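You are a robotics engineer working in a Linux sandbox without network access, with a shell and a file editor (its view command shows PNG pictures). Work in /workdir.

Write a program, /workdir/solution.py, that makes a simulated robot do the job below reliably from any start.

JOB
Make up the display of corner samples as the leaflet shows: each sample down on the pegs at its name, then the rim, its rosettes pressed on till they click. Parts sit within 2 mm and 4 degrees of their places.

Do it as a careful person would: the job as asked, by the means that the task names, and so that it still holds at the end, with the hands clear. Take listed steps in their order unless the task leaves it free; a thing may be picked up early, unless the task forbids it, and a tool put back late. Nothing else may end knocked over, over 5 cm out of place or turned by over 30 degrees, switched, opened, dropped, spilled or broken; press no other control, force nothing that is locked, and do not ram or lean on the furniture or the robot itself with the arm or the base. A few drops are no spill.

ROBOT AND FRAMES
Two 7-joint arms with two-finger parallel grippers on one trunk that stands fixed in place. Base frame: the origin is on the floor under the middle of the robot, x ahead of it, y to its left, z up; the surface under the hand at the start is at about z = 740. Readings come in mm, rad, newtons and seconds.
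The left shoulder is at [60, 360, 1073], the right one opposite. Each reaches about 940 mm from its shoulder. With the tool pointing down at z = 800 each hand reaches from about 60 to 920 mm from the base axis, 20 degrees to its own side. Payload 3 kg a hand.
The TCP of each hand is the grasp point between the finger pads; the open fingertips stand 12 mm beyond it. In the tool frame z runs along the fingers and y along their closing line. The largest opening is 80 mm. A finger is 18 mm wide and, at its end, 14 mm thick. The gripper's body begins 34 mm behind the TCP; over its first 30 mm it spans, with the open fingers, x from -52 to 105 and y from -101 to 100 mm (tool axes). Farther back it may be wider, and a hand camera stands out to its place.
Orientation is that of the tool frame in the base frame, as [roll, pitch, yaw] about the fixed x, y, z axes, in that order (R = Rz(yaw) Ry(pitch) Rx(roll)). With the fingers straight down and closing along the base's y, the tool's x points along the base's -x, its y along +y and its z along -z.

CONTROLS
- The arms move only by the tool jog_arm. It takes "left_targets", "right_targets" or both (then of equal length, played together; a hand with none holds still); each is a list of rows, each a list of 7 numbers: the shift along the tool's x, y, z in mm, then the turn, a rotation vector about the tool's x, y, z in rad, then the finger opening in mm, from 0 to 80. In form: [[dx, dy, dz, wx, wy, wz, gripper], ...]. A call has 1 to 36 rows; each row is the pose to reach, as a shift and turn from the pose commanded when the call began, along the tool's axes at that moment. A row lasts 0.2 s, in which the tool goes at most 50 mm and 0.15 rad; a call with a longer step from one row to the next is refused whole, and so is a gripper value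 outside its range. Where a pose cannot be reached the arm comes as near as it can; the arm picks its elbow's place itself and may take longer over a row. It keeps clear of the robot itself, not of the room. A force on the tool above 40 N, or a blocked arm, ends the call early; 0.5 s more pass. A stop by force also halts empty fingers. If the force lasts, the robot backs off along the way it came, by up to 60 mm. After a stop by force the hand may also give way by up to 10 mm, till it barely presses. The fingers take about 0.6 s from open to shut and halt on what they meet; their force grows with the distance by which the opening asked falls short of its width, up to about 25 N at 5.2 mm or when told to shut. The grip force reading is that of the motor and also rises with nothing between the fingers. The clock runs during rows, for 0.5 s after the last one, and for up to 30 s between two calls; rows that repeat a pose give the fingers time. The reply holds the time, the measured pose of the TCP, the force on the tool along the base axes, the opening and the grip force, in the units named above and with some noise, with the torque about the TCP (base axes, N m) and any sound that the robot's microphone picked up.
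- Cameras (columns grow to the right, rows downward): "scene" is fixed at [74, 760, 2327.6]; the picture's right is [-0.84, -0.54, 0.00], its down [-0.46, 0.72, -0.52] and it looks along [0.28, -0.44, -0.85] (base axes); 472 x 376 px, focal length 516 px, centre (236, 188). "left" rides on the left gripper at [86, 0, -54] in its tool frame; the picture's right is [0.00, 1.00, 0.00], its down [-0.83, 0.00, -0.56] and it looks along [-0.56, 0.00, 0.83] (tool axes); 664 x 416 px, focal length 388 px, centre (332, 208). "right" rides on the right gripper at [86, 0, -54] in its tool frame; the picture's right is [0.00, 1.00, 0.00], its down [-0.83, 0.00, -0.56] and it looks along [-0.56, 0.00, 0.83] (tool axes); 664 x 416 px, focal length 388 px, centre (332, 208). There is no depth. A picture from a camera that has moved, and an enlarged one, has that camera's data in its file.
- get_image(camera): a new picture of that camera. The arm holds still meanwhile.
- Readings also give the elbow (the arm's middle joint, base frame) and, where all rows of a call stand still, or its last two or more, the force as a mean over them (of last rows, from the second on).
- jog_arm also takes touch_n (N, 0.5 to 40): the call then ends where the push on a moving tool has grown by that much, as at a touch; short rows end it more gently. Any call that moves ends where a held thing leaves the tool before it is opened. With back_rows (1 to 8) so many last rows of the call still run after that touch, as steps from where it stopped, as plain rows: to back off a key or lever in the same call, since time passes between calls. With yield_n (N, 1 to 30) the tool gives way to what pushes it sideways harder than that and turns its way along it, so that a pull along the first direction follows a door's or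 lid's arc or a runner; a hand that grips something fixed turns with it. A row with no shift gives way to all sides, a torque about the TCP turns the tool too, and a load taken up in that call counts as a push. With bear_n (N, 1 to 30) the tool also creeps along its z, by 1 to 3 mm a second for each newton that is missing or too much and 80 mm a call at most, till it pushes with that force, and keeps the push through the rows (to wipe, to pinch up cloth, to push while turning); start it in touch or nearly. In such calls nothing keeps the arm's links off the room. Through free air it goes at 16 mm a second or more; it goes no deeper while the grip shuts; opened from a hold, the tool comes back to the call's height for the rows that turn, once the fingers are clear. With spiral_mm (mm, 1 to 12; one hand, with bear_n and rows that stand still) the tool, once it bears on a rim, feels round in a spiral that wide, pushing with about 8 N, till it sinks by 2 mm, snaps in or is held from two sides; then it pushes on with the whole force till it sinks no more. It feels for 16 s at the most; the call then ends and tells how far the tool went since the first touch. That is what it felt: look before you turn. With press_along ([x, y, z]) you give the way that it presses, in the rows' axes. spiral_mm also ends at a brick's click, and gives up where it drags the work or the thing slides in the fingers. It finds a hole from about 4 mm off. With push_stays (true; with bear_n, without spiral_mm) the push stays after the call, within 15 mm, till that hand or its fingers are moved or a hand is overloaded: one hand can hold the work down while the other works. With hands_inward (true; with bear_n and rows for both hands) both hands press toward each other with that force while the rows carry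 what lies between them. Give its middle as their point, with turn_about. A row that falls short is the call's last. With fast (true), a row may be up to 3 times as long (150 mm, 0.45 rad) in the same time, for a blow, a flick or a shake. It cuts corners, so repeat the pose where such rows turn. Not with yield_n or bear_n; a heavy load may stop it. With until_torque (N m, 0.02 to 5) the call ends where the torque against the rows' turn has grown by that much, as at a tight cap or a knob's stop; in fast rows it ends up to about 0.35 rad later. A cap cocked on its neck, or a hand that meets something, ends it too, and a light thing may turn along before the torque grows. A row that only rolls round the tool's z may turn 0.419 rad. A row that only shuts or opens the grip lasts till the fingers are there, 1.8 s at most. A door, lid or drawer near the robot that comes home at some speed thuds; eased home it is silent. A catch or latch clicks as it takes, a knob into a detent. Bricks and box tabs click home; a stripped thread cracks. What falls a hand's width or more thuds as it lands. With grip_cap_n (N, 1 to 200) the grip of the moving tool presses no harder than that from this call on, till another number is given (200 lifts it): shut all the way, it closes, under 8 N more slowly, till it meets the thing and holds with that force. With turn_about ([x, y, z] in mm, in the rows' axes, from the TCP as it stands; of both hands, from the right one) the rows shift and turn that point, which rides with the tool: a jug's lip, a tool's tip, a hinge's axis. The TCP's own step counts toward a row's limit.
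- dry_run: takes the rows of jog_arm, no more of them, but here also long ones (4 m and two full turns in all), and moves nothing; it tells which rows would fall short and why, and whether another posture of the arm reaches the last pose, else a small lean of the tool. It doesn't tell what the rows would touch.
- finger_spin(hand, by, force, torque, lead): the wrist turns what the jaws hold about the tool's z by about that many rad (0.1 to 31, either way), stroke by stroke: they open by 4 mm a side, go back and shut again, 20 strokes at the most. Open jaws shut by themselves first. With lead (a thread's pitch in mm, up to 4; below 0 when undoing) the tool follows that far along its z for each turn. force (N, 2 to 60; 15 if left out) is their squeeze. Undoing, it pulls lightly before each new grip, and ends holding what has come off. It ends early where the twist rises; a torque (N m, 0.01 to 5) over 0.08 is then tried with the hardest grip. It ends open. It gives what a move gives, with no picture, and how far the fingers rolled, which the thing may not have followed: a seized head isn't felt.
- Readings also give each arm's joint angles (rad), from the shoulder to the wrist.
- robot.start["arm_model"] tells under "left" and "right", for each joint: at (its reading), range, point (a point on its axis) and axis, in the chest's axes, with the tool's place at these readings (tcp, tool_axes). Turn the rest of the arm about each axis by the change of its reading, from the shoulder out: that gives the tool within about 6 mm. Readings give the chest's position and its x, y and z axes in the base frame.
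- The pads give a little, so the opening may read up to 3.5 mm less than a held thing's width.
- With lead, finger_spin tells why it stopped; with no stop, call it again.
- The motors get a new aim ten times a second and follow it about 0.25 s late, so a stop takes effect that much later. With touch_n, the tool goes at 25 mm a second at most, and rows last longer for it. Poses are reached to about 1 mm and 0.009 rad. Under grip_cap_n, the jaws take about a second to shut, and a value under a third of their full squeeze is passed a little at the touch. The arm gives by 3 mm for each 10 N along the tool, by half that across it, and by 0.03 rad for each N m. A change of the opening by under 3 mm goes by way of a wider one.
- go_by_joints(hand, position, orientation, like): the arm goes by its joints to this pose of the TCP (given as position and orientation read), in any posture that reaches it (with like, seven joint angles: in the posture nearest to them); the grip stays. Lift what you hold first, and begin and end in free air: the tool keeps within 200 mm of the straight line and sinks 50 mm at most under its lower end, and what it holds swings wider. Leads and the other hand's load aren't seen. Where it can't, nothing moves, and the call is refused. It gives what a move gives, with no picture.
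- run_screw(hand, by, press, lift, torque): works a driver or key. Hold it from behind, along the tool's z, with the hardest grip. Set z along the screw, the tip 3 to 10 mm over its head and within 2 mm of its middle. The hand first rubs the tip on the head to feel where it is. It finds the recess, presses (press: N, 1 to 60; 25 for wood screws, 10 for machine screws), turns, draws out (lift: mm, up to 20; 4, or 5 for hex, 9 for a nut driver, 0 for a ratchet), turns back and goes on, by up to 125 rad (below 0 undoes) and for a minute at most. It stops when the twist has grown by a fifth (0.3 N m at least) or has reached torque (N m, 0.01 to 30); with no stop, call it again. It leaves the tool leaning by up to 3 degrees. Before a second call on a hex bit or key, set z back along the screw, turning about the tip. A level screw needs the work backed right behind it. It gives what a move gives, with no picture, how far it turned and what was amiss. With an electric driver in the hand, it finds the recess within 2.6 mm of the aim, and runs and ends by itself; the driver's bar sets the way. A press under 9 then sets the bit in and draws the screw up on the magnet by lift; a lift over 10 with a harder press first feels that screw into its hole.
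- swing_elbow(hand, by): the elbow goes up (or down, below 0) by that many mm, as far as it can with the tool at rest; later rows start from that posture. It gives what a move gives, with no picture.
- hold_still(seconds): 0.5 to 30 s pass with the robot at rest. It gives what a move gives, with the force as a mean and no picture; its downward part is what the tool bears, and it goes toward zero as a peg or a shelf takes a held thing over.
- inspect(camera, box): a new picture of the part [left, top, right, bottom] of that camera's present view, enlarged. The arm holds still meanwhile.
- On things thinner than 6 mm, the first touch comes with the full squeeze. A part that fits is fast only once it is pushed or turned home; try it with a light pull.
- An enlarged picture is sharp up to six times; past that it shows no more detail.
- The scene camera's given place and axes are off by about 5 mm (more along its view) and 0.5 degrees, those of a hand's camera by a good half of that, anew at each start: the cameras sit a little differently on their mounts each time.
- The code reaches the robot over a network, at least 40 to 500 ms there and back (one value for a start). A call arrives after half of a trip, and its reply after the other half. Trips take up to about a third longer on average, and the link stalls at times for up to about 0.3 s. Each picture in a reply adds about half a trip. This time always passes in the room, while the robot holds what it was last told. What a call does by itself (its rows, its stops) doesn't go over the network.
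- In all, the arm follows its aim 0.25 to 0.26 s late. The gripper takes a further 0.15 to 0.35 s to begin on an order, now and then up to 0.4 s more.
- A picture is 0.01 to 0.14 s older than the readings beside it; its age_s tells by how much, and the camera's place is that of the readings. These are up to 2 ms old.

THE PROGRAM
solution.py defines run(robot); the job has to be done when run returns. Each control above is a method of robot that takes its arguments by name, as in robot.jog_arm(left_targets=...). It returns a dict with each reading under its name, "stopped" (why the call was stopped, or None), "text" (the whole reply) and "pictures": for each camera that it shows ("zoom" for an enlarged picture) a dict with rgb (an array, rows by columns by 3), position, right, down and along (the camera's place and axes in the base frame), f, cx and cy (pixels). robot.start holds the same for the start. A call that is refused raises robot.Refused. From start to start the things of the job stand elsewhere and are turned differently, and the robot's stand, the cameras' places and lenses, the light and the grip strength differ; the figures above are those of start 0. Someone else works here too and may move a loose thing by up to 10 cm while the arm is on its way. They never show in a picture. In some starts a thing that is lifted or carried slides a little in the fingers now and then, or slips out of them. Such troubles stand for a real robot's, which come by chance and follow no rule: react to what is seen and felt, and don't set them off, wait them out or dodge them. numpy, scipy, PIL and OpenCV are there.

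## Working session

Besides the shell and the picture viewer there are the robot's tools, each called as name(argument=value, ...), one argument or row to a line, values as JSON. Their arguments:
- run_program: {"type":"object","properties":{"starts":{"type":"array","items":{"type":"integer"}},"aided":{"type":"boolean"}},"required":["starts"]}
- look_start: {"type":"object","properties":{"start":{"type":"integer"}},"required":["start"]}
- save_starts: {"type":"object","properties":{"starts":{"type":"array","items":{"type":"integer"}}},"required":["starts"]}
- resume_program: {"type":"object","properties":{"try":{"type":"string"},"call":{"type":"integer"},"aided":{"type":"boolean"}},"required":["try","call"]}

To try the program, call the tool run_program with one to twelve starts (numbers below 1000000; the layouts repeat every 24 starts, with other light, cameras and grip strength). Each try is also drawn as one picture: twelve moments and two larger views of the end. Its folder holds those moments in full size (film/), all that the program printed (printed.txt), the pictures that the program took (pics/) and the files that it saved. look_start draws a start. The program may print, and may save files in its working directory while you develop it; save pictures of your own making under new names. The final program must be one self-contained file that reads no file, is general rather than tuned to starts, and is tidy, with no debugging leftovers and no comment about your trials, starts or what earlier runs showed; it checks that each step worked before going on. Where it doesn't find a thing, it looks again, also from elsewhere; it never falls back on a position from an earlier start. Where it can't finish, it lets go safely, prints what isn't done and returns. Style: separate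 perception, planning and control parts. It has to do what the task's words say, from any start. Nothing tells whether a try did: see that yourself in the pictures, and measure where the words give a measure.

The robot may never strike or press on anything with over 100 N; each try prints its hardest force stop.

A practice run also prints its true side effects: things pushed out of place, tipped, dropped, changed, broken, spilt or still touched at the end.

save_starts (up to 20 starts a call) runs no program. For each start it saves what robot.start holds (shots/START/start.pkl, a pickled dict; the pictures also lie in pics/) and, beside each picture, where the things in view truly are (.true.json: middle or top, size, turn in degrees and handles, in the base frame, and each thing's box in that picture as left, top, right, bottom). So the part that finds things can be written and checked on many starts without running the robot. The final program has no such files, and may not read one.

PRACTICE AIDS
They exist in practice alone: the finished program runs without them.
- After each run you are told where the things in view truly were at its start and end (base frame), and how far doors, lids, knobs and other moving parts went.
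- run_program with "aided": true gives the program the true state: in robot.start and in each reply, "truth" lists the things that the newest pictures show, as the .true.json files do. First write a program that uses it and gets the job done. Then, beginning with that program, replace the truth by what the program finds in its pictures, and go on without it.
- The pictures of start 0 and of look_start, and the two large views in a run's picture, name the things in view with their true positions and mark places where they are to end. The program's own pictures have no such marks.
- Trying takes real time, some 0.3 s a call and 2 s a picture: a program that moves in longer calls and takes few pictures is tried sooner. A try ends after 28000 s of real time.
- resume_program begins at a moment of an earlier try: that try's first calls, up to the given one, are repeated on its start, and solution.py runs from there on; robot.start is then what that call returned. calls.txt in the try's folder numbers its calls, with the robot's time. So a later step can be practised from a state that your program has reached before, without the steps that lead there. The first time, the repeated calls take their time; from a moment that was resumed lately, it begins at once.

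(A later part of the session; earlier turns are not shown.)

```bash
cd /workdir && cat src/25_board.py src/30_find.py
```

```text
# ======================================================================================
# Perception: the board, and the cameras' calibration on it
# ======================================================================================

class Grid:
    """A level raster: rows run along the base's x, columns along its y."""

    def __init__(self, low, high, cell):
        self.low, self.cell = np.asarray(low, float), cell
        self.shape = tuple(np.maximum(np.ceil((high - self.low) / cell), 1).astype(int))

    def points(self, z):
        index = np.stack(np.indices(self.shape), -1)
        return np.dstack([self.low + index * self.cell, np.full(self.shape, z)])

    def index(self, points):
        return (np.asarray(points)[..., :2] - self.low) / self.cell

    def fill(self, image, corners, value):
        outline = cv2.convexHull(np.rint(self.index(corners)[:, ::-1] * 16).astype(np.int32))
        cv2.fillConvexPoly(image, outline, value, shift=4)


def grid_under(view, z, cell):
    """The raster that covers what a view shows of the level z, as far as it shows it well."""
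    corners = view.on_level(view.size * [[0, 0], [0, 1], [1, 0], [1, 1]], z)[:, :2]
    reach = 1.5 * (view.eye[2] - z)
    corners = np.clip(corners, view.eye[:2] - reach, view.eye[:2] + reach)
    return Grid(corners.min(0), corners.max(0), cell)


def top_view(view, grid, z, covers=()):
    """The view's features laid out on the level z, and where no finger or cover hides it."""
    points = grid.points(z)
    pixels = view.project(points)
    clear = np.ones(view.rgb.shape[:2], np.uint8)
    fingers = [apply(view.tool, box_corners(b, 1.5)) for b in finger_boxes(view.gap)]
    for corners in [*fingers, *covers]:
        cv2.fillConvexPoly(clear, cv2.convexHull(view.project(corners).astype(np.int32)), 0)
    valid = cv2.remap(clear, (pixels - 0.5).astype(np.float32), None, cv2.INTER_NEAREST) > 0
    valid &= (points - view.eye) @ view.pose[:3, 2] > 1
    blur = max(0.7, round(0.8 * grid.cell * view.f / (view.eye[2] - z)) / 2)
    return view.read(pixels, blur), valid


def board_pattern(yaw, cell):
    """A small picture of the empty board turned by yaw: brightness, and wood against felt."""
    grid = Grid((-240, -240), (241, 241), cell)
    light, wood = np.zeros(grid.shape, np.float32), np.zeros(grid.shape, np.float32)

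    def paint(image, where, b, value):
        grid.fill(image, apply(flat_pose(0, 0, 0, yaw) @ where, box_corners(b)), value)

    paint(wood, np.eye(4), BOARD.boxes[0], 1)
    paint(wood, np.eye(4), BOARD.boxes[0] - [0, 0, 0, 21, 21, 0], -0.3)
    for slot in SLOTS.values():
        for leg in SHAPES["black"].boxes:
            paint(light, slot, leg, -1)
        paint(light, slot, box((13, 63), (2, 16), (0, 1)), 2)
    return [cv2.GaussianBlur(image - image.mean() * (image != 0) / (image != 0).mean(), (0, 0), 1)
            for image in (light, wood)]


def find_board(views, z):
    """The fit of the board, looked for near the level z."""
    best = (-np.inf,)
    for view in views:
        grid = grid_under(view, z, 4.0)
        values, valid = top_view(view, grid, z)
        light = np.clip(values[..., 0] - cv2.medianBlur(values[..., 0], 5), -0.2, 0.2)
        warm = np.clip(warmth(values) - np.median(warmth(values)[valid]), -0.3, 0.3)
        for yaw in np.arange(-180, 180, 3) * DEG:
            score = sum(cv2.filter2D(image * valid * share, -1, pattern, borderType=cv2.BORDER_CONSTANT)
                        for image, share, pattern in zip((light, warm), (1, 0.2), board_pattern(yaw, 4.0)))
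            peak = np.unravel_index(score.argmax(), score.shape)
            if score[peak] > best[0]:
                best = (score[peak], view, flat_pose(*grid.points(z)[peak], yaw))
    return fit_shape(BOARD, best[2], [best[1]], [7, 7, 12, 0.01, 0.01, 0.04])


def felt_colour(view, board):
    """The camera's red, green and blue on the strip of felt between the two rows."""
    points = apply(board, [(0, y, 0) for y in np.arange(-150, 150, 3.0)])
    pixels = view.project(points[view.sees(points)]).astype(int)
    return view.rgb[pixels[:, 1], pixels[:, 0]]


def calibrate(views, board):
    """Sets each camera's error so that all its views show one level board. Gives the board."""
    cameras = list({id(view.camera): view.camera for view in views}.values())
    sightings = []
    for view in views:
        own = fit_shape(BOARD, board, [view], [8, 8, 8, 0.02, 0.02, 0.03])
        if own.quality > 0.5 and own.seen > 500:
            scan = EdgeScan(view, BOARD, own.pose, (), 2.0)
            places, worth = scan.match(np.zeros(scan.count), max(0.8, 0.4 * np.median(scan.scale)))
            sightings.append((view, scan, scan.pixels + scan.across * places[:, None], worth))

    def unpack(x):
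        errors = {id(c): pose(*e.reshape(2, 3)) for c, e in zip(cameras, x[4:].reshape(-1, 6))}
        return flat_pose(*board[:3, 3] + x[:3], yaw_of(board) + x[3]), errors

    def residuals(x):
        where, errors = unpack(x)
        out = [0.3 * (x[4:].reshape(-1, 6) / [3, 3, 3, 0.006, 0.006, 0.006]).ravel()]
        for view, scan, pixels, worth in sightings:
            eye = pose(-view.camera.shift) @ view.stated @ errors[id(view.camera)]
            local = apply(inverse(eye) @ where, scan.local)
            miss = view.centre + view.f * local[:, :2] / local[:, 2:] - pixels
            out.append((miss * scan.across).sum(1) * worth)
        return np.concatenate(out)

    start = np.zeros(4 + 6 * len(cameras))
    rough = least_squares(residuals, start, x_scale="jac").x
    result = least_squares(residuals, rough, loss="soft_l1", f_scale=0.3, x_scale="jac")
    where, errors = unpack(result.x)
    for camera in cameras:
        camera.error = errors[id(camera)]
    for view in views:
        view.update()
    for camera in cameras:
        felt = [felt_colour(view, where) for view in views if view.camera is camera]
        camera.white = np.median(np.vstack(felt), axis=0)
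    return where


def camera_from(pairs):
    """A camera's stated mount, from pairs of the tool's pose and the camera's stated pose."""
    tools, cameras = (np.array(poses) for poses in zip(*pairs))
    terms = np.vstack([np.c_[tool[:3, :3], np.eye(3)] for tool in tools] + [0.05 * np.eye(6)[3:]])
    solution = np.linalg.lstsq(terms, np.r_[(cameras - tools)[:, :3, 3].ravel(), 0, 0, 0])[0]
    turns = Rotation.from_matrix([(inverse(t) @ c)[:3, :3] for t, c in pairs])
    return Camera(pose(solution[:3], turns.mean().as_rotvec()), solution[3:])


# ======================================================================================
# Perception: finding the loose parts
# ======================================================================================

CELL = 2.0
ALONG_X, ALONG_Y, HOLE, WOOD = range(4)
# Outlines seen from above, as strokes (what is seen, from, to, offset, weight) about the origin.
OUTLINES = {
    "sample": [stroke for d in (ALONG_X, ALONG_Y) for stroke in (
        (d, 4, 82, 0, 1), (d, 22, 82, 18, 1), (d, 2, 16, 85, 0.7))],
    **{kind: [(WOOD, 8 - n / 2, n / 2 - 8, 0, 1)] + [stroke for s in (1, -1) for stroke in (
        (ALONG_X, 8 - n / 2, n / 2 - 8, s * 11, 1), (ALONG_Y, -8, 8, s * n / 2, 0.3),
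        (HOLE, s * (n / 2 - 11), s * (n / 2 - 11), 0, 0.8))] for kind, n in RAIL_LENGTH.items()},
}
UNSEEN = 0.35
LEAN_DOUBT, TUMBLE_DOUBT = 0.1, 0.17      # what a leaning fit gains from its freedom alone
LEAST_QUALITY, MOST_MISS = 0.42, 5.0      # of its edges and its colour, for a sighting to count
CLEAR, FAINT = -5.5, -4.0                 # misfits; grain and shade can give a faint sighting
NAME_DOUBT = 1.5      # how much worse than the best name a thing's own may suit it
# How far a part may have moved between the pads, in the gripped spot's frame: as a rule, and at worst.
PLAY_IN_HAND = {"sample": ([2, 1, 2, 0.005, 0.05, 0.02], [10, 1, 7, 0.1, 0.35, 0.04]),
                "short": ([0, 1, 3, 0.005, 0.04, 0.01], [0, 2, 6, 0.3, 0.2, 0.02]),
                "long": ([0, 1, 3, 0.005, 0.04, 0.01], [0, 2, 6, 0.3, 0.2, 0.02]),
                "rosette": ([2, 1, 0, 0, 0, 0], [5, 1, 4, 0, 0.3, 0])}


def soften(values, half):
    return values ** 2 / (values ** 2 + half ** 2)


def spot_map(channel, inner, outer):
    """By how much the disc round each cell exceeds nearly all of a ring round it."""
    disc = cv2.GaussianBlur(channel, (0, 0), inner / CELL)
    smooth = cv2.GaussianBlur(channel, (0, 0), 0.6)
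    ring = [np.roll(smooth, np.rint(p[:2]).astype(int), (0, 1)) for p in circle(0, 0, 0, outer / CELL, 12)]
    return np.maximum(disc - np.sort(ring, axis=0)[-2], 0)


def edge_maps(values):
    """How plainly each cell lies on or beside an edge along x, and one along y."""
    slopes = [cv2.Sobel(values, -1, 1 - axis, axis, ksize=1) for axis in (0, 1)]
    maps = []
    for axis in (0, 1):
        across, along = (np.sqrt(cv2.transform(cv2.blur(slope, (1, 5) if axis == 0 else (5, 1)) ** 2,
                                               np.ones((1, 3))))
                         for slope in (slopes[axis], slopes[1 - axis]))
        strength = soften(np.maximum(across - 2 * along, 0), 0.1)
        maps.append(cv2.dilate(strength, np.ones((1, 3) if axis == 0 else (3, 1))))
    return maps


def outline_score(sums, strokes, quarter, pad):
    """The mean over the strokes, turned by so many quarter turns, for the origin at each cell."""
    rows, columns = np.array(sums[0][0].shape) - 2 * pad
    turn = np.linalg.matrix_power([[0, -1], [1, 0]], quarter)
    score = 0
    for kind, start, end, offset, weight in strokes:
        ends = np.array([(start, offset), (end, offset)])[:, ::-1 if kind == ALONG_Y else 1] @ turn.T
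        low, high = np.sort(np.rint(ends / CELL).astype(int), axis=0) + pad
        axis = (quarter + (kind == ALONG_Y)) % 2
        table = sums[axis if kind < HOLE else kind][axis]
        low[axis] -= 1
        total = [table[i:i + rows, j:j + columns] for i, j in (low, high)]
        score = score + (total[1] - total[0]) * (weight / (high[axis] - low[axis]))
    return score / sum(stroke[4] for stroke in strokes)


def peaks(score, least, apart):
    tops = (score > least) & (score >= cv2.dilate(score, np.ones((apart, apart))))
    return np.argwhere(tops)


def outline_hints(view, kinds, z):
    """Places on the level z where the view shows such outlines: (score, kind, pose)."""
    if not kinds:
        return []
    grid = grid_under(view, z, CELL)
    values, valid = top_view(view, grid, z)
    holes = cv2.dilate(soften(spot_map(-values[..., 0], 1.2, 7), 0.15), np.ones((5, 5)))
    marks = np.array([holes, np.clip(4 * warmth(values) - 1, 0, 1), valid], np.float32)
    size, pad = int(np.hypot(*grid.shape)), int(RAIL_LENGTH["long"] / 2 / CELL) + 3
    hints = []
    for angle in np.arange(0, 90, 2 if set(kinds) & set(RAIL_LENGTH) else 5) * DEG:
        turn = pose(turn=angle * UP)[:2, :2]
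        origin = np.array(grid.shape) / 2 - turn @ [size / 2, size / 2]
        warp = np.c_[turn[::-1, ::-1], origin[::-1]]
        turned, holes, wood, known = (
            cv2.warpAffine(image, warp, (size, size), flags=cv2.WARP_INVERSE_MAP | cv2.INTER_LINEAR)
            for image in (values, *marks))
        known = cv2.erode(known, np.ones((5, 5))) > 0.99
        maps = [np.where(known, m, np.float32(UNSEEN)) for m in (*edge_maps(turned), holes, wood)]
        sums = [[np.pad(m, pad, constant_values=UNSEEN).cumsum(axis) for axis in (0, 1)] for m in maps]
        for kind in kinds:
            for quarter in range(4 if kind == "sample" else 2):
                score = outline_score(sums, OUTLINES[kind], quarter, pad).astype(np.float32)
                for cell in peaks(score, 0.6, 7):
                    x, y = grid.low + (turn @ cell + origin) * CELL
                    hints.append((score[tuple(cell)], kind,
                                  flat_pose(x, y, z, angle + quarter * np.pi / 2)))
    return hints


def rosette_hints(view, z):
    """Places on the level z where the view shows a small patch as yellow as brass."""
    grid = grid_under(view, z, CELL)
    values, valid = top_view(view, grid, z)
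    yellow = np.where(valid, -values[..., 2], np.median(-values[..., 2][valid]))
    score = soften(spot_map(yellow, 5, 17), 0.12) * valid
    return [(score[tuple(cell)], "rosette", flat_pose(*grid.low + cell * CELL, z, 0))
            for cell in peaks(score, 0.35, 7)]


def covered_share(shape, where, other_shape, other_where):
    """How much of one shape lies within the other's outline, seen from above."""
    local = apply(inverse(other_where) @ where, shape.skin)[:, None, :2]
    inside = np.abs(local - other_shape.boxes[:, :2]) < other_shape.boxes[:, 3:5]
    return inside.all(2).any(1).mean()


def best_views(shape, where, views):
    """The few views that show the shape largest and most fully."""
    points = apply(where, shape.skin)
    middle = points.mean(0)
    shares = [view.sees(points).mean() for view in views]
    worth = [share * view.f * (view.eye - middle)[2] / np.sum((view.eye - middle) ** 2)
             for view, share in zip(views, shares)]
    return [views[k] for k in np.argsort(worth)[::-1][:4] if shares[k] > 0.3]


def tumbled_fit(flat, views, hulls):
    """The best fit of a rosette that leans, lies on its side or lies upside down about that pose."""
    shape, fits = SHAPES["rosette"], []
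    middle = apply(flat, shape.middle)
    ray = (middle - views[0].eye) / (middle - views[0].eye)[2]
    for tilt, count, play in ((35, 6, 0.35), (90, 8, 0.3), (180, 1, 0)):
        for way in circle(0, 0, 0, tilt * DEG, count):
            start = pose(turn=way) @ pose(-shape.middle)
            rise = flat[2, 3] - middle[2] - apply(start, shape.points)[:, 2].min()
            start = pose(middle + rise * ray) @ start
            fits.append(fit_shape(shape, start, views, [5, 5, 2, play, play, 0], hulls, start @ pose(shape.middle)))
    return max(fits, key=lambda fit: fit.quality)


def slid_fit(name, fit, views, hulls):
    """The best of this fit and of those farther along the part, where most of its edges fit as well."""
    ways = np.eye(3)[:2 if name in SLOTS else 1]
    fits = [fit_shape(SHAPES[name], fit.pose @ pose(way * far), views, [4, 4, 0, 0, 0, 0.01], hulls)
            for way in ways for far in (-16, -8, 8, 16)]
    best = max(fits, key=lambda fit: fit.quality)
    return best if best.quality > fit.quality + 0.03 else fit


def leaning_fit(name, flat, views, hulls, turn):
    """The best fit of a sample or a rail that is propped on something about that pose."""
    shape = SHAPES[name]
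    lever = np.abs(shape.points - shape.middle).max(0)
    spread = [4, 4, 5, min(6 / lever[1], 0.25), min(8 / lever[0], 0.25), turn]
    starts = [flat]
    if name in RAIL_LENGTH:
        starts += [raised(flat, 4) @ pose(shape.middle, (angle, 0, 0)) @ pose(-shape.middle)
                   for angle in (-0.45, 0.45)]
    return max((fit_shape(shape, start, views, spread, hulls, start @ pose(shape.middle)) for start in starts),
               key=lambda fit: fit.quality)


def resting_fit(name, guesses, views, hulls, slack, lies_evenly):
    """The fit of a part that lies flat as in one of the guesses or, failing that, leans.

    lies_evenly tells of a flat pose whether there is nothing about for the part to lean on.
    """
    shape = SHAPES[name]
    turn = 0 if name == "rosette" else min(slack / np.abs(shape.points - shape.middle)[:, 0].max(), 0.15)
    fits = [fit_shape(shape, guess, views, [slack, slack, 0, 0, 0, turn], hulls) for guess in guesses]
    flat = max(fits, key=lambda fit: fit.quality + 0.08 * lies_evenly(fit.pose))
    level = [guess for guess in guesses if tilt_of(guess) < 0.01]
    if name == "rosette":
        if flat.quality > 0.65 and tilt_of(flat.pose) < 0.01:
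            return flat
        leaning = max((tumbled_fit(guess, views, hulls) for guess in level), key=lambda fit: fit.quality)
        plausible = tilt_of(leaning.pose) > 15 * DEG
    else:
        if flat.quality < 0.75:
            flat = slid_fit(name, flat, views, hulls)
        if flat.quality > (LEAST_QUALITY if lies_evenly(flat.pose) else 0.8):
            return flat
        leaning = leaning_fit(name, flat.pose, views, hulls, turn / 2)
        underside = apply(leaning.pose, shape.skin * [1, 1, 0])[:, 2]
        off_level = np.ptp(underside) > 3 or underside.min() > flat.pose[2, 3] + 4
        plausible = off_level and underside.max() > min(guess[2, 3] for guess in level) + 4.5
    leaning.quality -= (TUMBLE_DOUBT if name == "rosette" else LEAN_DOUBT) * (tilt_of(flat.pose) < 0.01)
    return leaning if plausible and leaning.quality > flat.quality else flat


def held_fit(name, pivot, where, gripped, view):
    """The fit of a part between the pads, where it may have slid down and drooped.

    pivot: a frame between the pads, in the part's; where, gripped: the part in the tool's frame, last and at first.
    """
    def fit_from(start, spread):
        return fit_shape(SHAPES[name], view.tool @ start, [view], spread, frame=view.tool @ start @ pivot)

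    usual, worst = PLAY_IN_HAND[kind_of(name)]
    fit, others = fit_from(where, usual), [fit_from(where, worst)]
    if name != "rosette" and max(fit.quality, others[0].quality) < 0.82:
        heavy_side = np.copysign(1, apply(inverse(pivot), SHAPES[name].middle)[0])
        slips = [pose(-sink * UP, (0, heavy_side * droop * DEG, 0)) for sink in (0, 4, 8) for droop in range(-8, 41, 8)]
        others += [fit_from(gripped @ pivot @ slip @ inverse(pivot), np.multiply(usual, [1.5, 1, 1.5, 6, 2, 1]))
                   for slip in slips]
    best = max(others, key=lambda other: other.quality)
    return best if best.quality > fit.quality + 0.06 else fit


def colour_miss(name, colour):
    """How unlike the part's own colour this one is; glare and shade count for little."""
    own = np.array(COLOURS[name])
    vivid = np.clip(colour[1:] @ own[1:] / (own[1:] @ own[1:] + 0.01), 0.7, 1.3)
    return np.linalg.norm([(colour[0] - own[0]) / 0.3, (vivid - 1) / 0.4,
                           *(colour[1:] - vivid * own[1:]) / 0.1])
```

```bash
cd /workdir && cat src/35_scene.py
```

```text
# ======================================================================================
# Perception: the scene
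# ======================================================================================

@dataclass(eq=False)
class Part:
    name: str
    pose: np.ndarray = None      # None while its place is unknown
    place: int = None            # which of its places on the board it sits in

    @property
    def shape(self):
        return SHAPES[self.name]

    @property
    def middle(self):
        return apply(self.pose, self.shape.middle)

    def distance(self, points):
        """From its top to the nearest of these points."""
        return cdist(points, apply(self.pose, self.shape.skin)).min()

    def corners(self, margin=0.0):
        return [apply(self.pose, box_corners(b, margin)) for b in self.shape.boxes]


def title(part):
    return {"sample": f"the {part.name} sample", "rosette": "a rosette"}.get(kind_of(part.name), f"a {part.name} rail")


def strongest_step(points, values, frame, span, width):
    """The straight line, nearly across the frame's x, beyond which the values rise most.

    Gives the rise, and a frame on the line whose x points beyond it.
    """
    best = (0.0, None)
    edges = np.arange(span[0] - width, span[1] + width + 1)
    for angle in np.arange(-8, 8.1, 0.5) * DEG:
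        turned = frame @ pose(turn=angle * UP)
        x = (points - turned[:3, 3]) @ turned[:3, 0]
        count, total = (np.r_[0, np.histogram(x, edges, weights=w)[0].cumsum()] for w in (None, values))
        means = (total[width:] - total[:-width]) / (count[width:] - count[:-width] + 30 * width)
        rise = means[width:] - means[:-width]
        if rise.max() > best[0]:
            best = (rise.max(), turned @ pose((span[0] + rise.argmax(), 0, 0)))
    return best


class Scene:
    """What is known of the table and the things on it."""

    TALL = 1500.0

    def __init__(self, board):
        self.board = board
        self.table = board[2, 3] - BOARD_THICKNESS
        self.parts = [Part(name) for name in KIT]
        self.grid = Grid(board[:2, 3] - (560, 800), board[:2, 3] + (420, 800), 1.0)
        self.floor = np.full(self.grid.shape, np.inf, np.float32)   # lowest height seen, over the table
        self.ground = np.full(self.grid.shape, self.table + TRAY_HEIGHT, np.float32)
        self.fixed = np.zeros(self.grid.shape, np.float32)          # leaflet and walls
        self.fluff = np.zeros(self.grid.shape, np.float32)          # cloth that gives way
        self.leaflet = self.table_colour = None

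    def known(self, without=()):
        return [part for part in self.parts if part.pose is not None and part not in without]

    def missing(self):
        return [part for part in self.parts if part.pose is None]

    def hulls_round(self, name, where, without=()):
        """The hulls of the parts that lie near enough to hide some of this one."""
        own = apply(where, SHAPES[name].skin[::5])
        return [planes for part in self.known(without) if part.distance(own) < 48
                for planes in world_hulls(part.shape, part.pose)]

    def beyond_board(self, point):
        return (np.abs(apply(inverse(self.board), point)[:2]) - BOARD.boxes[0, 3:5]).max()

    def levels_at(self, point):
        """The heights at which something may lie flat there."""
        beyond = self.beyond_board(point)
        on_board = [self.board[2, 3] + h for h in (0, PEG_HEIGHT, RAIL_HEIGHT, 20)] if beyond < 10 else []
        return on_board + ([self.table, self.table + TRAY_HEIGHT] if beyond > -10 else [])

    def lies_evenly(self, shape, where, without):
        """Whether the table or a tray has been seen all round that pose, and no other part lies there."""
        rim = np.vstack([surface_points([b * [1, 1, 0, 1, 1, 0] + [0, 0, 0, 5, 5, 0]], 5) for b in shape.boxes])
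        floor = self.floor[tuple(self.cells(apply(where, rim)))]
        floor = floor[np.isfinite(floor)]
        return (tilt_of(where) < 0.01 and len(floor) > len(rim) / 5
                and np.mean(abs(self.table + floor - where[2, 3]) < 2) > 0.9
                and not any(covered_share(shape, where, part.shape, part.pose) for part in self.known(without)))

    # ---- the board

    def seat(self, name, place):
        return self.board @ seats_of(name)[place]

    def free_places(self, name):
        return sorted(set(range(len(seats_of(name)))) - {part.place for part in self.parts if part.name == name})

    def follow_board(self, views, point, hulls=()):
        """Measures the board again round the point, for it lies loose. Gives how it has moved.

        A change no larger than the pictures' error counts for little.
        """
        seated = [part for part in self.parts if part.place is not None]
        shape = assembly([(BOARD, np.eye(4)), (SLAB, np.eye(4))]
                         + [(part.shape, seats_of(part.name)[part.place]) for part in seated
                            if any(view.sees(apply(part.pose, part.shape.skin)).any() for view in views)])
        frame = pose(point)
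        fit = fit_shape(shape, self.board, views, [3, 3, 0, 0, 0, 0.008], hulls, frame)
        if fit.quality < 0.55:
            wider = fit_shape(shape, self.board, views, [14, 14, 0, 0, 0, 0.05], hulls, frame)
            fit = wider if wider.quality > fit.quality + 0.08 else fit
        if fit.quality < 0.45 or fit.seen < 250:
            return np.eye(4)
        change = inverse(frame) @ fit.pose @ inverse(self.board) @ frame
        change = np.r_[change[:2, 3], 0, yaw_of(change)]
        change = frame @ flat_pose(*change * soften(np.linalg.norm(change * [1, 1, 0, 100]), 1.3)) @ inverse(frame)
        self.board = change @ self.board
        for part in seated:
            part.pose = self.seat(part.name, part.place)
        return change

    # ---- the parts

    def check(self, part, where, views):
        """The fit of the part close round that pose. None where the views show no such part there."""
        hulls = self.hulls_round(part.name, where, [part])
        turn = 0 if part.name == "rosette" else 2.5 / part.shape.points[:, 0].max()
        fit = fit_shape(part.shape, where, views, [3, 3, 0, 0, 0, turn], hulls)
        colour = skin_colour(part.shape, fit.pose, views, hulls)
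        there = fit.quality > LEAST_QUALITY - 0.1 and colour is not None
        return fit if there and colour_miss(part.name, colour) < MOST_MISS else None

    def on_other_levels(self, shape, where, view, levels):
        """The flat poses on those levels at which the view would show the shape in the same spot."""
        top = apply(where, shape.middle * [1, 1, 1.5])
        ray = (top - view.eye) / (top - view.eye)[2]
        flat = pose(top, yaw_of(where) * UP) @ pose(-shape.middle * [1, 1, 1.5])
        return [pose(ray * (z - flat[2, 3])) @ flat for z in levels]

    def refit(self, part, views, slack):
        """Measures a loose part again. Tells whether it is still there, and is what it was taken for.

        It takes two views to tell on which level it lies.
        """
        showing = best_views(part.shape, part.pose, views)
        if not showing:
            return False
        levels = sorted(self.levels_at(part.middle), key=lambda z: abs(z - part.pose[2, 3]))
        guesses = [part.pose] * int(tilt_of(part.pose) > 0.02)
        guesses += self.on_other_levels(part.shape, part.pose, showing[0], levels[:3 if showing[1:] else 1])
        alike = {other.name: other for other in self.parts
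                 if other.place is None and kind_of(other.name) == kind_of(part.name)}
        misfits = self.misfits(sorted(alike), guesses, views, slack, [part])
        if not misfits:
            return False
        name = min(misfits, key=lambda name: misfits[name][1] - NAME_DOUBT * (name == part.name))
        where, cost = misfits[name]
        if name == part.name:
            part.pose = where
        elif cost < CLEAR:
            part.pose, alike[name].pose = None, where
        return name == part.name

    def update(self, views, most_misfit=CLEAR):
        """Measures the loose parts in these views, forgets those that are gone, and seeks missing ones."""
        for part in self.known():
            if part.place is not None or part.pose is None:
                continue
            points = apply(part.pose, part.shape.skin)
            showing = [view for view in best_views(part.shape, part.pose, views)
                       if view.sees(points).mean() > 0.7 and np.linalg.norm(view.eye - part.middle) < 450]
            if showing and not self.refit(part, showing, 4.0):
                part.pose = None
        self.search(views, most_misfit)
        self.read_floor(views)

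    def in_line(self, name, where, share, without=()):
        """The known parts of the same make that lie in line with that pose, and cover this share of it."""
        make = SLOTS if name in SLOTS else RAIL_LENGTH if name in RAIL_LENGTH else ()
        return [part for part in self.known(without) if part.name in make
                and abs(np.sin(yaw_of(where) - yaw_of(part.pose))) < 0.25
                and covered_share(SHAPES[name], where, part.shape, part.pose) > share]

    def is_echo(self, name, where, views, without):
        """Whether the views show a known part so clearly there that no other can lie on it."""
        fits = (self.check(part, part.pose, views) for part in self.in_line(name, where, 0.15, without))
        return any(fit and fit.quality > 0.55 for fit in fits)

    def is_taken(self, kind, where):
        """Whether a known part, the board's own pattern or the leaflet accounts for that outline."""
        shape = SHAPES["black" if kind == "sample" else kind]
        others = [(part.shape, part.pose, 0.3) for part in self.known()
                  if where[2, 3] < part.pose[2, 3] + 12]
        if kind != "rosette":
            others += [(SHAPES[name], self.board @ seat, 0.7)
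                       for name in set(KIT) - {"rosette"} for seat in seats_of(name)]
        feet = apply(inverse(self.board) @ where, shape.skin * [1, 1, 0])
        sunk = (feet[:, 2] < -5) & (np.abs(feet[:, :2]) < BOARD.boxes[0, 3:5] - 2).all(1)
        return (sunk.mean() > 0.1 or self.fixed[tuple(self.cells(feet.mean(0) + self.board[:3, 3]))] > self.table + 5
                or any(covered_share(shape, where, *other[:2]) > other[2] for other in others))

    def misfits(self, names, guesses, views, slack, without=()):
        """Fits one thing. Gives its pose and its misfit under each name that might be its own."""
        shape = SHAPES[names[0]]
        views, hulls = best_views(shape, guesses[0], views), self.hulls_round(names[0], guesses[0], without)
        colour = skin_colour(shape, guesses[0], views, hulls)
        if colour is None:
            return {}
        likeliest = min(names, key=lambda name: colour_miss(name, colour))
        first = resting_fit(likeliest, guesses, views, hulls, slack,
                            lambda where: self.lies_evenly(shape, where, without))
        colour = skin_colour(shape, first.pose, views, hulls)
        if colour is None or first.quality < LEAST_QUALITY - 0.1 or self.is_echo(likeliest, first.pose, views, without):
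            return {}
        doubt = LEAN_DOUBT * (tilt_of(first.pose) > 0.01)
        fits = {name: fit_shape(SHAPES[name], first.pose, views, [1, 1, 0, 0, 0, 0.01], hulls)
                for name in names if colour_miss(name, colour) < MOST_MISS}
        return {name: (fit.pose, colour_miss(name, colour) - 12 * (fit.quality - doubt))
                for name, fit in fits.items() if fit.quality - doubt > LEAST_QUALITY}

    def sightings(self, kind, hints, views, count):
        """The misfits of the things at the best hints, under the names that suit them best."""
        names = sorted({name for name in KIT if kind_of(name) == kind})
        shape, tried, found = SHAPES[names[0]], [], []
        for _, where, view in sorted(hints, key=lambda hint: -hint[0]):
            levels = self.on_other_levels(shape, raised(where, -1.5 * shape.middle[2]), view,
                                          self.levels_at(apply(where, shape.middle)))
            guesses = [guess for guess in levels if not self.is_taken(kind, guess)]
            if (not guesses or any(self.in_line(names[0], guess, 0.55) for guess in levels)
                    or any(covered_share(shape, where, shape, other) > 0.75 for other in tried)):
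                continue
            tried.append(where)
            misfits = self.misfits(names, guesses, views, 6.0)
            least = min((cost for _, cost in misfits.values()), default=0)
            found.append({name: (place, cost) for name, (place, cost) in misfits.items()
                          if cost < least + NAME_DOUBT and not self.is_taken(kind, place)})
            if len(tried) == count:
                break
        return [names for names in found if names]

    def search(self, views, most_misfit):
        """Looks for the missing parts in these views."""
        z = self.table + 18
        kinds = [kind for kind in (*OUTLINES, "rosette")
                 if any(kind_of(part.name) == kind for part in self.missing())]
        hints = [(*hint, view) for view in views for hint in
                 outline_hints(view, [kind for kind in kinds if kind in OUTLINES], z)
                 + (rosette_hints(view, z) if "rosette" in kinds else [])]
        for group in (["sample"], ["short", "long"], ["rosette"]):
            found = []
            for kind in set(group) & set(kinds):
                own = [(score, where, view) for score, what, where, view in hints if what == kind]
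                count = sum(kind_of(part.name) == kind for part in self.missing())
                found += self.sightings(kind, own, views, count + 7)
            wanted = [part for part in self.missing() if kind_of(part.name) in group]
            self.name_sightings(wanted, found, most_misfit)

    def name_sightings(self, wanted, found, most_misfit):
        """Gives each wanted part the sighting that suits it, no two in the same spot."""
        kept = []
        for names in sorted(found, key=lambda names: min(cost for _, cost in names.values())):
            name = min(names, key=lambda n: names[n][1])
            shape, where = SHAPES[name], names[name][0]
            if all(covered_share(shape, where, *other[:2]) < 0.3 for other in kept):
                kept.append((shape, where, names))
        costs = np.array([[names.get(part.name, (None, 0))[1] for *_, names in kept] for part in wanted])
        for i, j in zip(*linear_sum_assignment(np.minimum(costs, 0).reshape(len(wanted), len(kept)))):
            if costs[i, j] < most_misfit:
                wanted[i].pose = kept[j][2][wanted[i].name][0]

    # ---- the table, the leaflet and the walls

    def cells(self, points):
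        index = np.rint(self.grid.index(points)).astype(int)
        return np.moveaxis(np.clip(index, 0, np.array(self.grid.shape) - 1), -1, 0)

    def table_samples(self, views):
        """Points on the table's level and what the views show there."""
        points, values = [], []
        for view in views:
            grid = grid_under(view, self.table, 1.7)
            seen, valid = top_view(view, grid, self.table)
            points.append(grid.points(self.table)[valid])
            values.append(seen[valid])
        return np.vstack(points), np.vstack(values)

    def find_surroundings(self, views):
        """The table's colour in front of the board, the leaflet behind it, and walls beside it."""
        points, values = self.table_samples(views)
        x, y, _ = apply(inverse(self.board), points).T
        self.table_colour = np.median(values[(x < -165) & (x > -260) & (abs(y) < 250)], axis=0)
        values = values - self.table_colour
        cells = self.grid.points(self.table)
        behind = (x > POST_X) & (abs(y) < 2 * POST_Y)
        paper = (values[:, 1:].sum(1) > 0.1) & (warmth(values) < 0.3) & (values[:, 0] > -0.2)
        middle = behind & (abs(y) < POST_Y)
        rise, foot = strongest_step(points[middle], paper[middle] * 1.0, self.board, (165, 380), 10)
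        if rise > 0.25:
            depth, along, _ = apply(inverse(foot), points[behind & paper]).T
            along = along[(depth > 2) & (depth < 10)]
            centre = max(range(-120, 120, 2), key=lambda c: (abs(along - c) < LEAFLET_WIDTH / 2).sum())
            self.leaflet = foot @ pose((0, centre, -BOARD_THICKNESS))
            for spread in ([12, 40, 0, 0, 0, 0.06], [3, 6, 0, 0, 0, 0.02]):
                self.leaflet = fit_shape(LEAFLET, self.leaflet, views, spread).pose
            depth, along, _ = np.moveaxis(apply(inverse(self.leaflet), cells), -1, 0)
            height = np.minimum(depth / np.tan(LEAFLET_LEAN), LEAFLET_HEIGHT * np.cos(LEAFLET_LEAN))
            self.fixed[:] = np.where((depth > 0) & (abs(along) < LEAFLET_WIDTH / 2 + 1),
                                     self.table + height, 0)
        plain = (np.abs(values[:, 1:]).max(1) < 0.15) & (x < POST_X + 100)
        for side in (1, -1):
            outer = plain & (side * y > 2 * POST_Y)
            rise, foot = strongest_step(points[outer], -warmth(values[outer]),
                                        self.board @ pose(turn=side * np.pi / 2 * UP), (450, 750), 20)
            if rise < 0.02:
                continue
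            beyond = apply(inverse(foot), points)[:, 0]
            if np.median(warmth(values[(beyond > 0) & (beyond < 20)])) < -0.02:
                self.fixed[apply(inverse(foot), cells)[..., 0] > 0] = self.TALL
        self.fixed[-1] = self.TALL

    def read_floor(self, views):
        """Notes where the views show bare table, a tray, or something blue that may stand tall.

        A spot is bare if the table shows at it, or behind the point a tray's height above it.
        """
        covers = [corners for part in self.known() for corners in part.corners(2.0)]
        for view in views:
            under = grid_under(view, self.table, 1.0)
            low, high = self.cells(under.low), self.cells(under.low + under.shape)
            window = Grid(self.grid.low + low, self.grid.low + high, 1.0)
            floor = self.floor[low[0]:low[0] + window.shape[0], low[1]:low[1] + window.shape[1]]
            for level in (0, TRAY_HEIGHT - 1):
                values, valid = top_view(view, window, self.table + level, covers)
                values -= self.table_colour
                bare = (abs(warmth(values) + 0.04) < 0.2) & (abs(values[..., 1:].sum(2)) < 0.14)
                blue = cv2.morphologyEx(np.uint8(warmth(values) < -0.3), cv2.MORPH_OPEN, np.ones((15, 15)))
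                height = np.where(cv2.medianBlur(np.uint8(bare), 3), 0, np.where(blue, self.TALL, TRAY_HEIGHT))
                np.minimum(floor, height, out=floor, where=valid, casting="unsafe")
        apart, nearest = distance_transform_edt(np.isinf(self.floor), return_indices=True)
        floor = np.where(apart < 25, self.floor[tuple(nearest)], TRAY_HEIGHT)
        heap = binary_fill_holes(cv2.morphologyEx(np.uint8(floor == self.TALL), cv2.MORPH_CLOSE, np.ones((15, 15))))
        self.fluff = heap * np.minimum(6 + 0.4 * cv2.distanceTransform(np.uint8(heap), cv2.DIST_L2, 5), 40)
        self.ground = np.float32(self.table + np.where(heap, self.fluff, floor))

    def mark_taken(self, shape, where):
        """Notes that something unknown lies under that shape."""
        for b in shape.boxes:
            for layer, base in ((self.floor, 0), (self.ground, self.table)):
                self.grid.fill(layer, apply(where, box_corners(b)), base + TRAY_HEIGHT)

    def heights(self, without=(), firm=False):
        """The height of the topmost thing at each cell of the grid; firm: of what doesn't give way."""
        heights = self.ground + (0 if firm else self.fluff)
        for part in self.known():
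            if part.pose[2, 3] < self.table + 2:
                for corners in part.corners(0.5):
                    self.grid.fill(heights, corners, self.table)
        heights = cv2.morphologyEx(heights, cv2.MORPH_OPEN, np.ones((9, 9)))     # specks are shade
        solids = [apply(self.board, box_corners(b)) for b in BOARD.boxes]
        solids += [corners for part in self.known(without) for corners in part.corners()]
        for corners in sorted(solids, key=lambda corners: corners[:, 2].max()):
            self.grid.fill(heights, corners, corners[:, 2].max())
        return np.maximum(heights, self.fixed)
```

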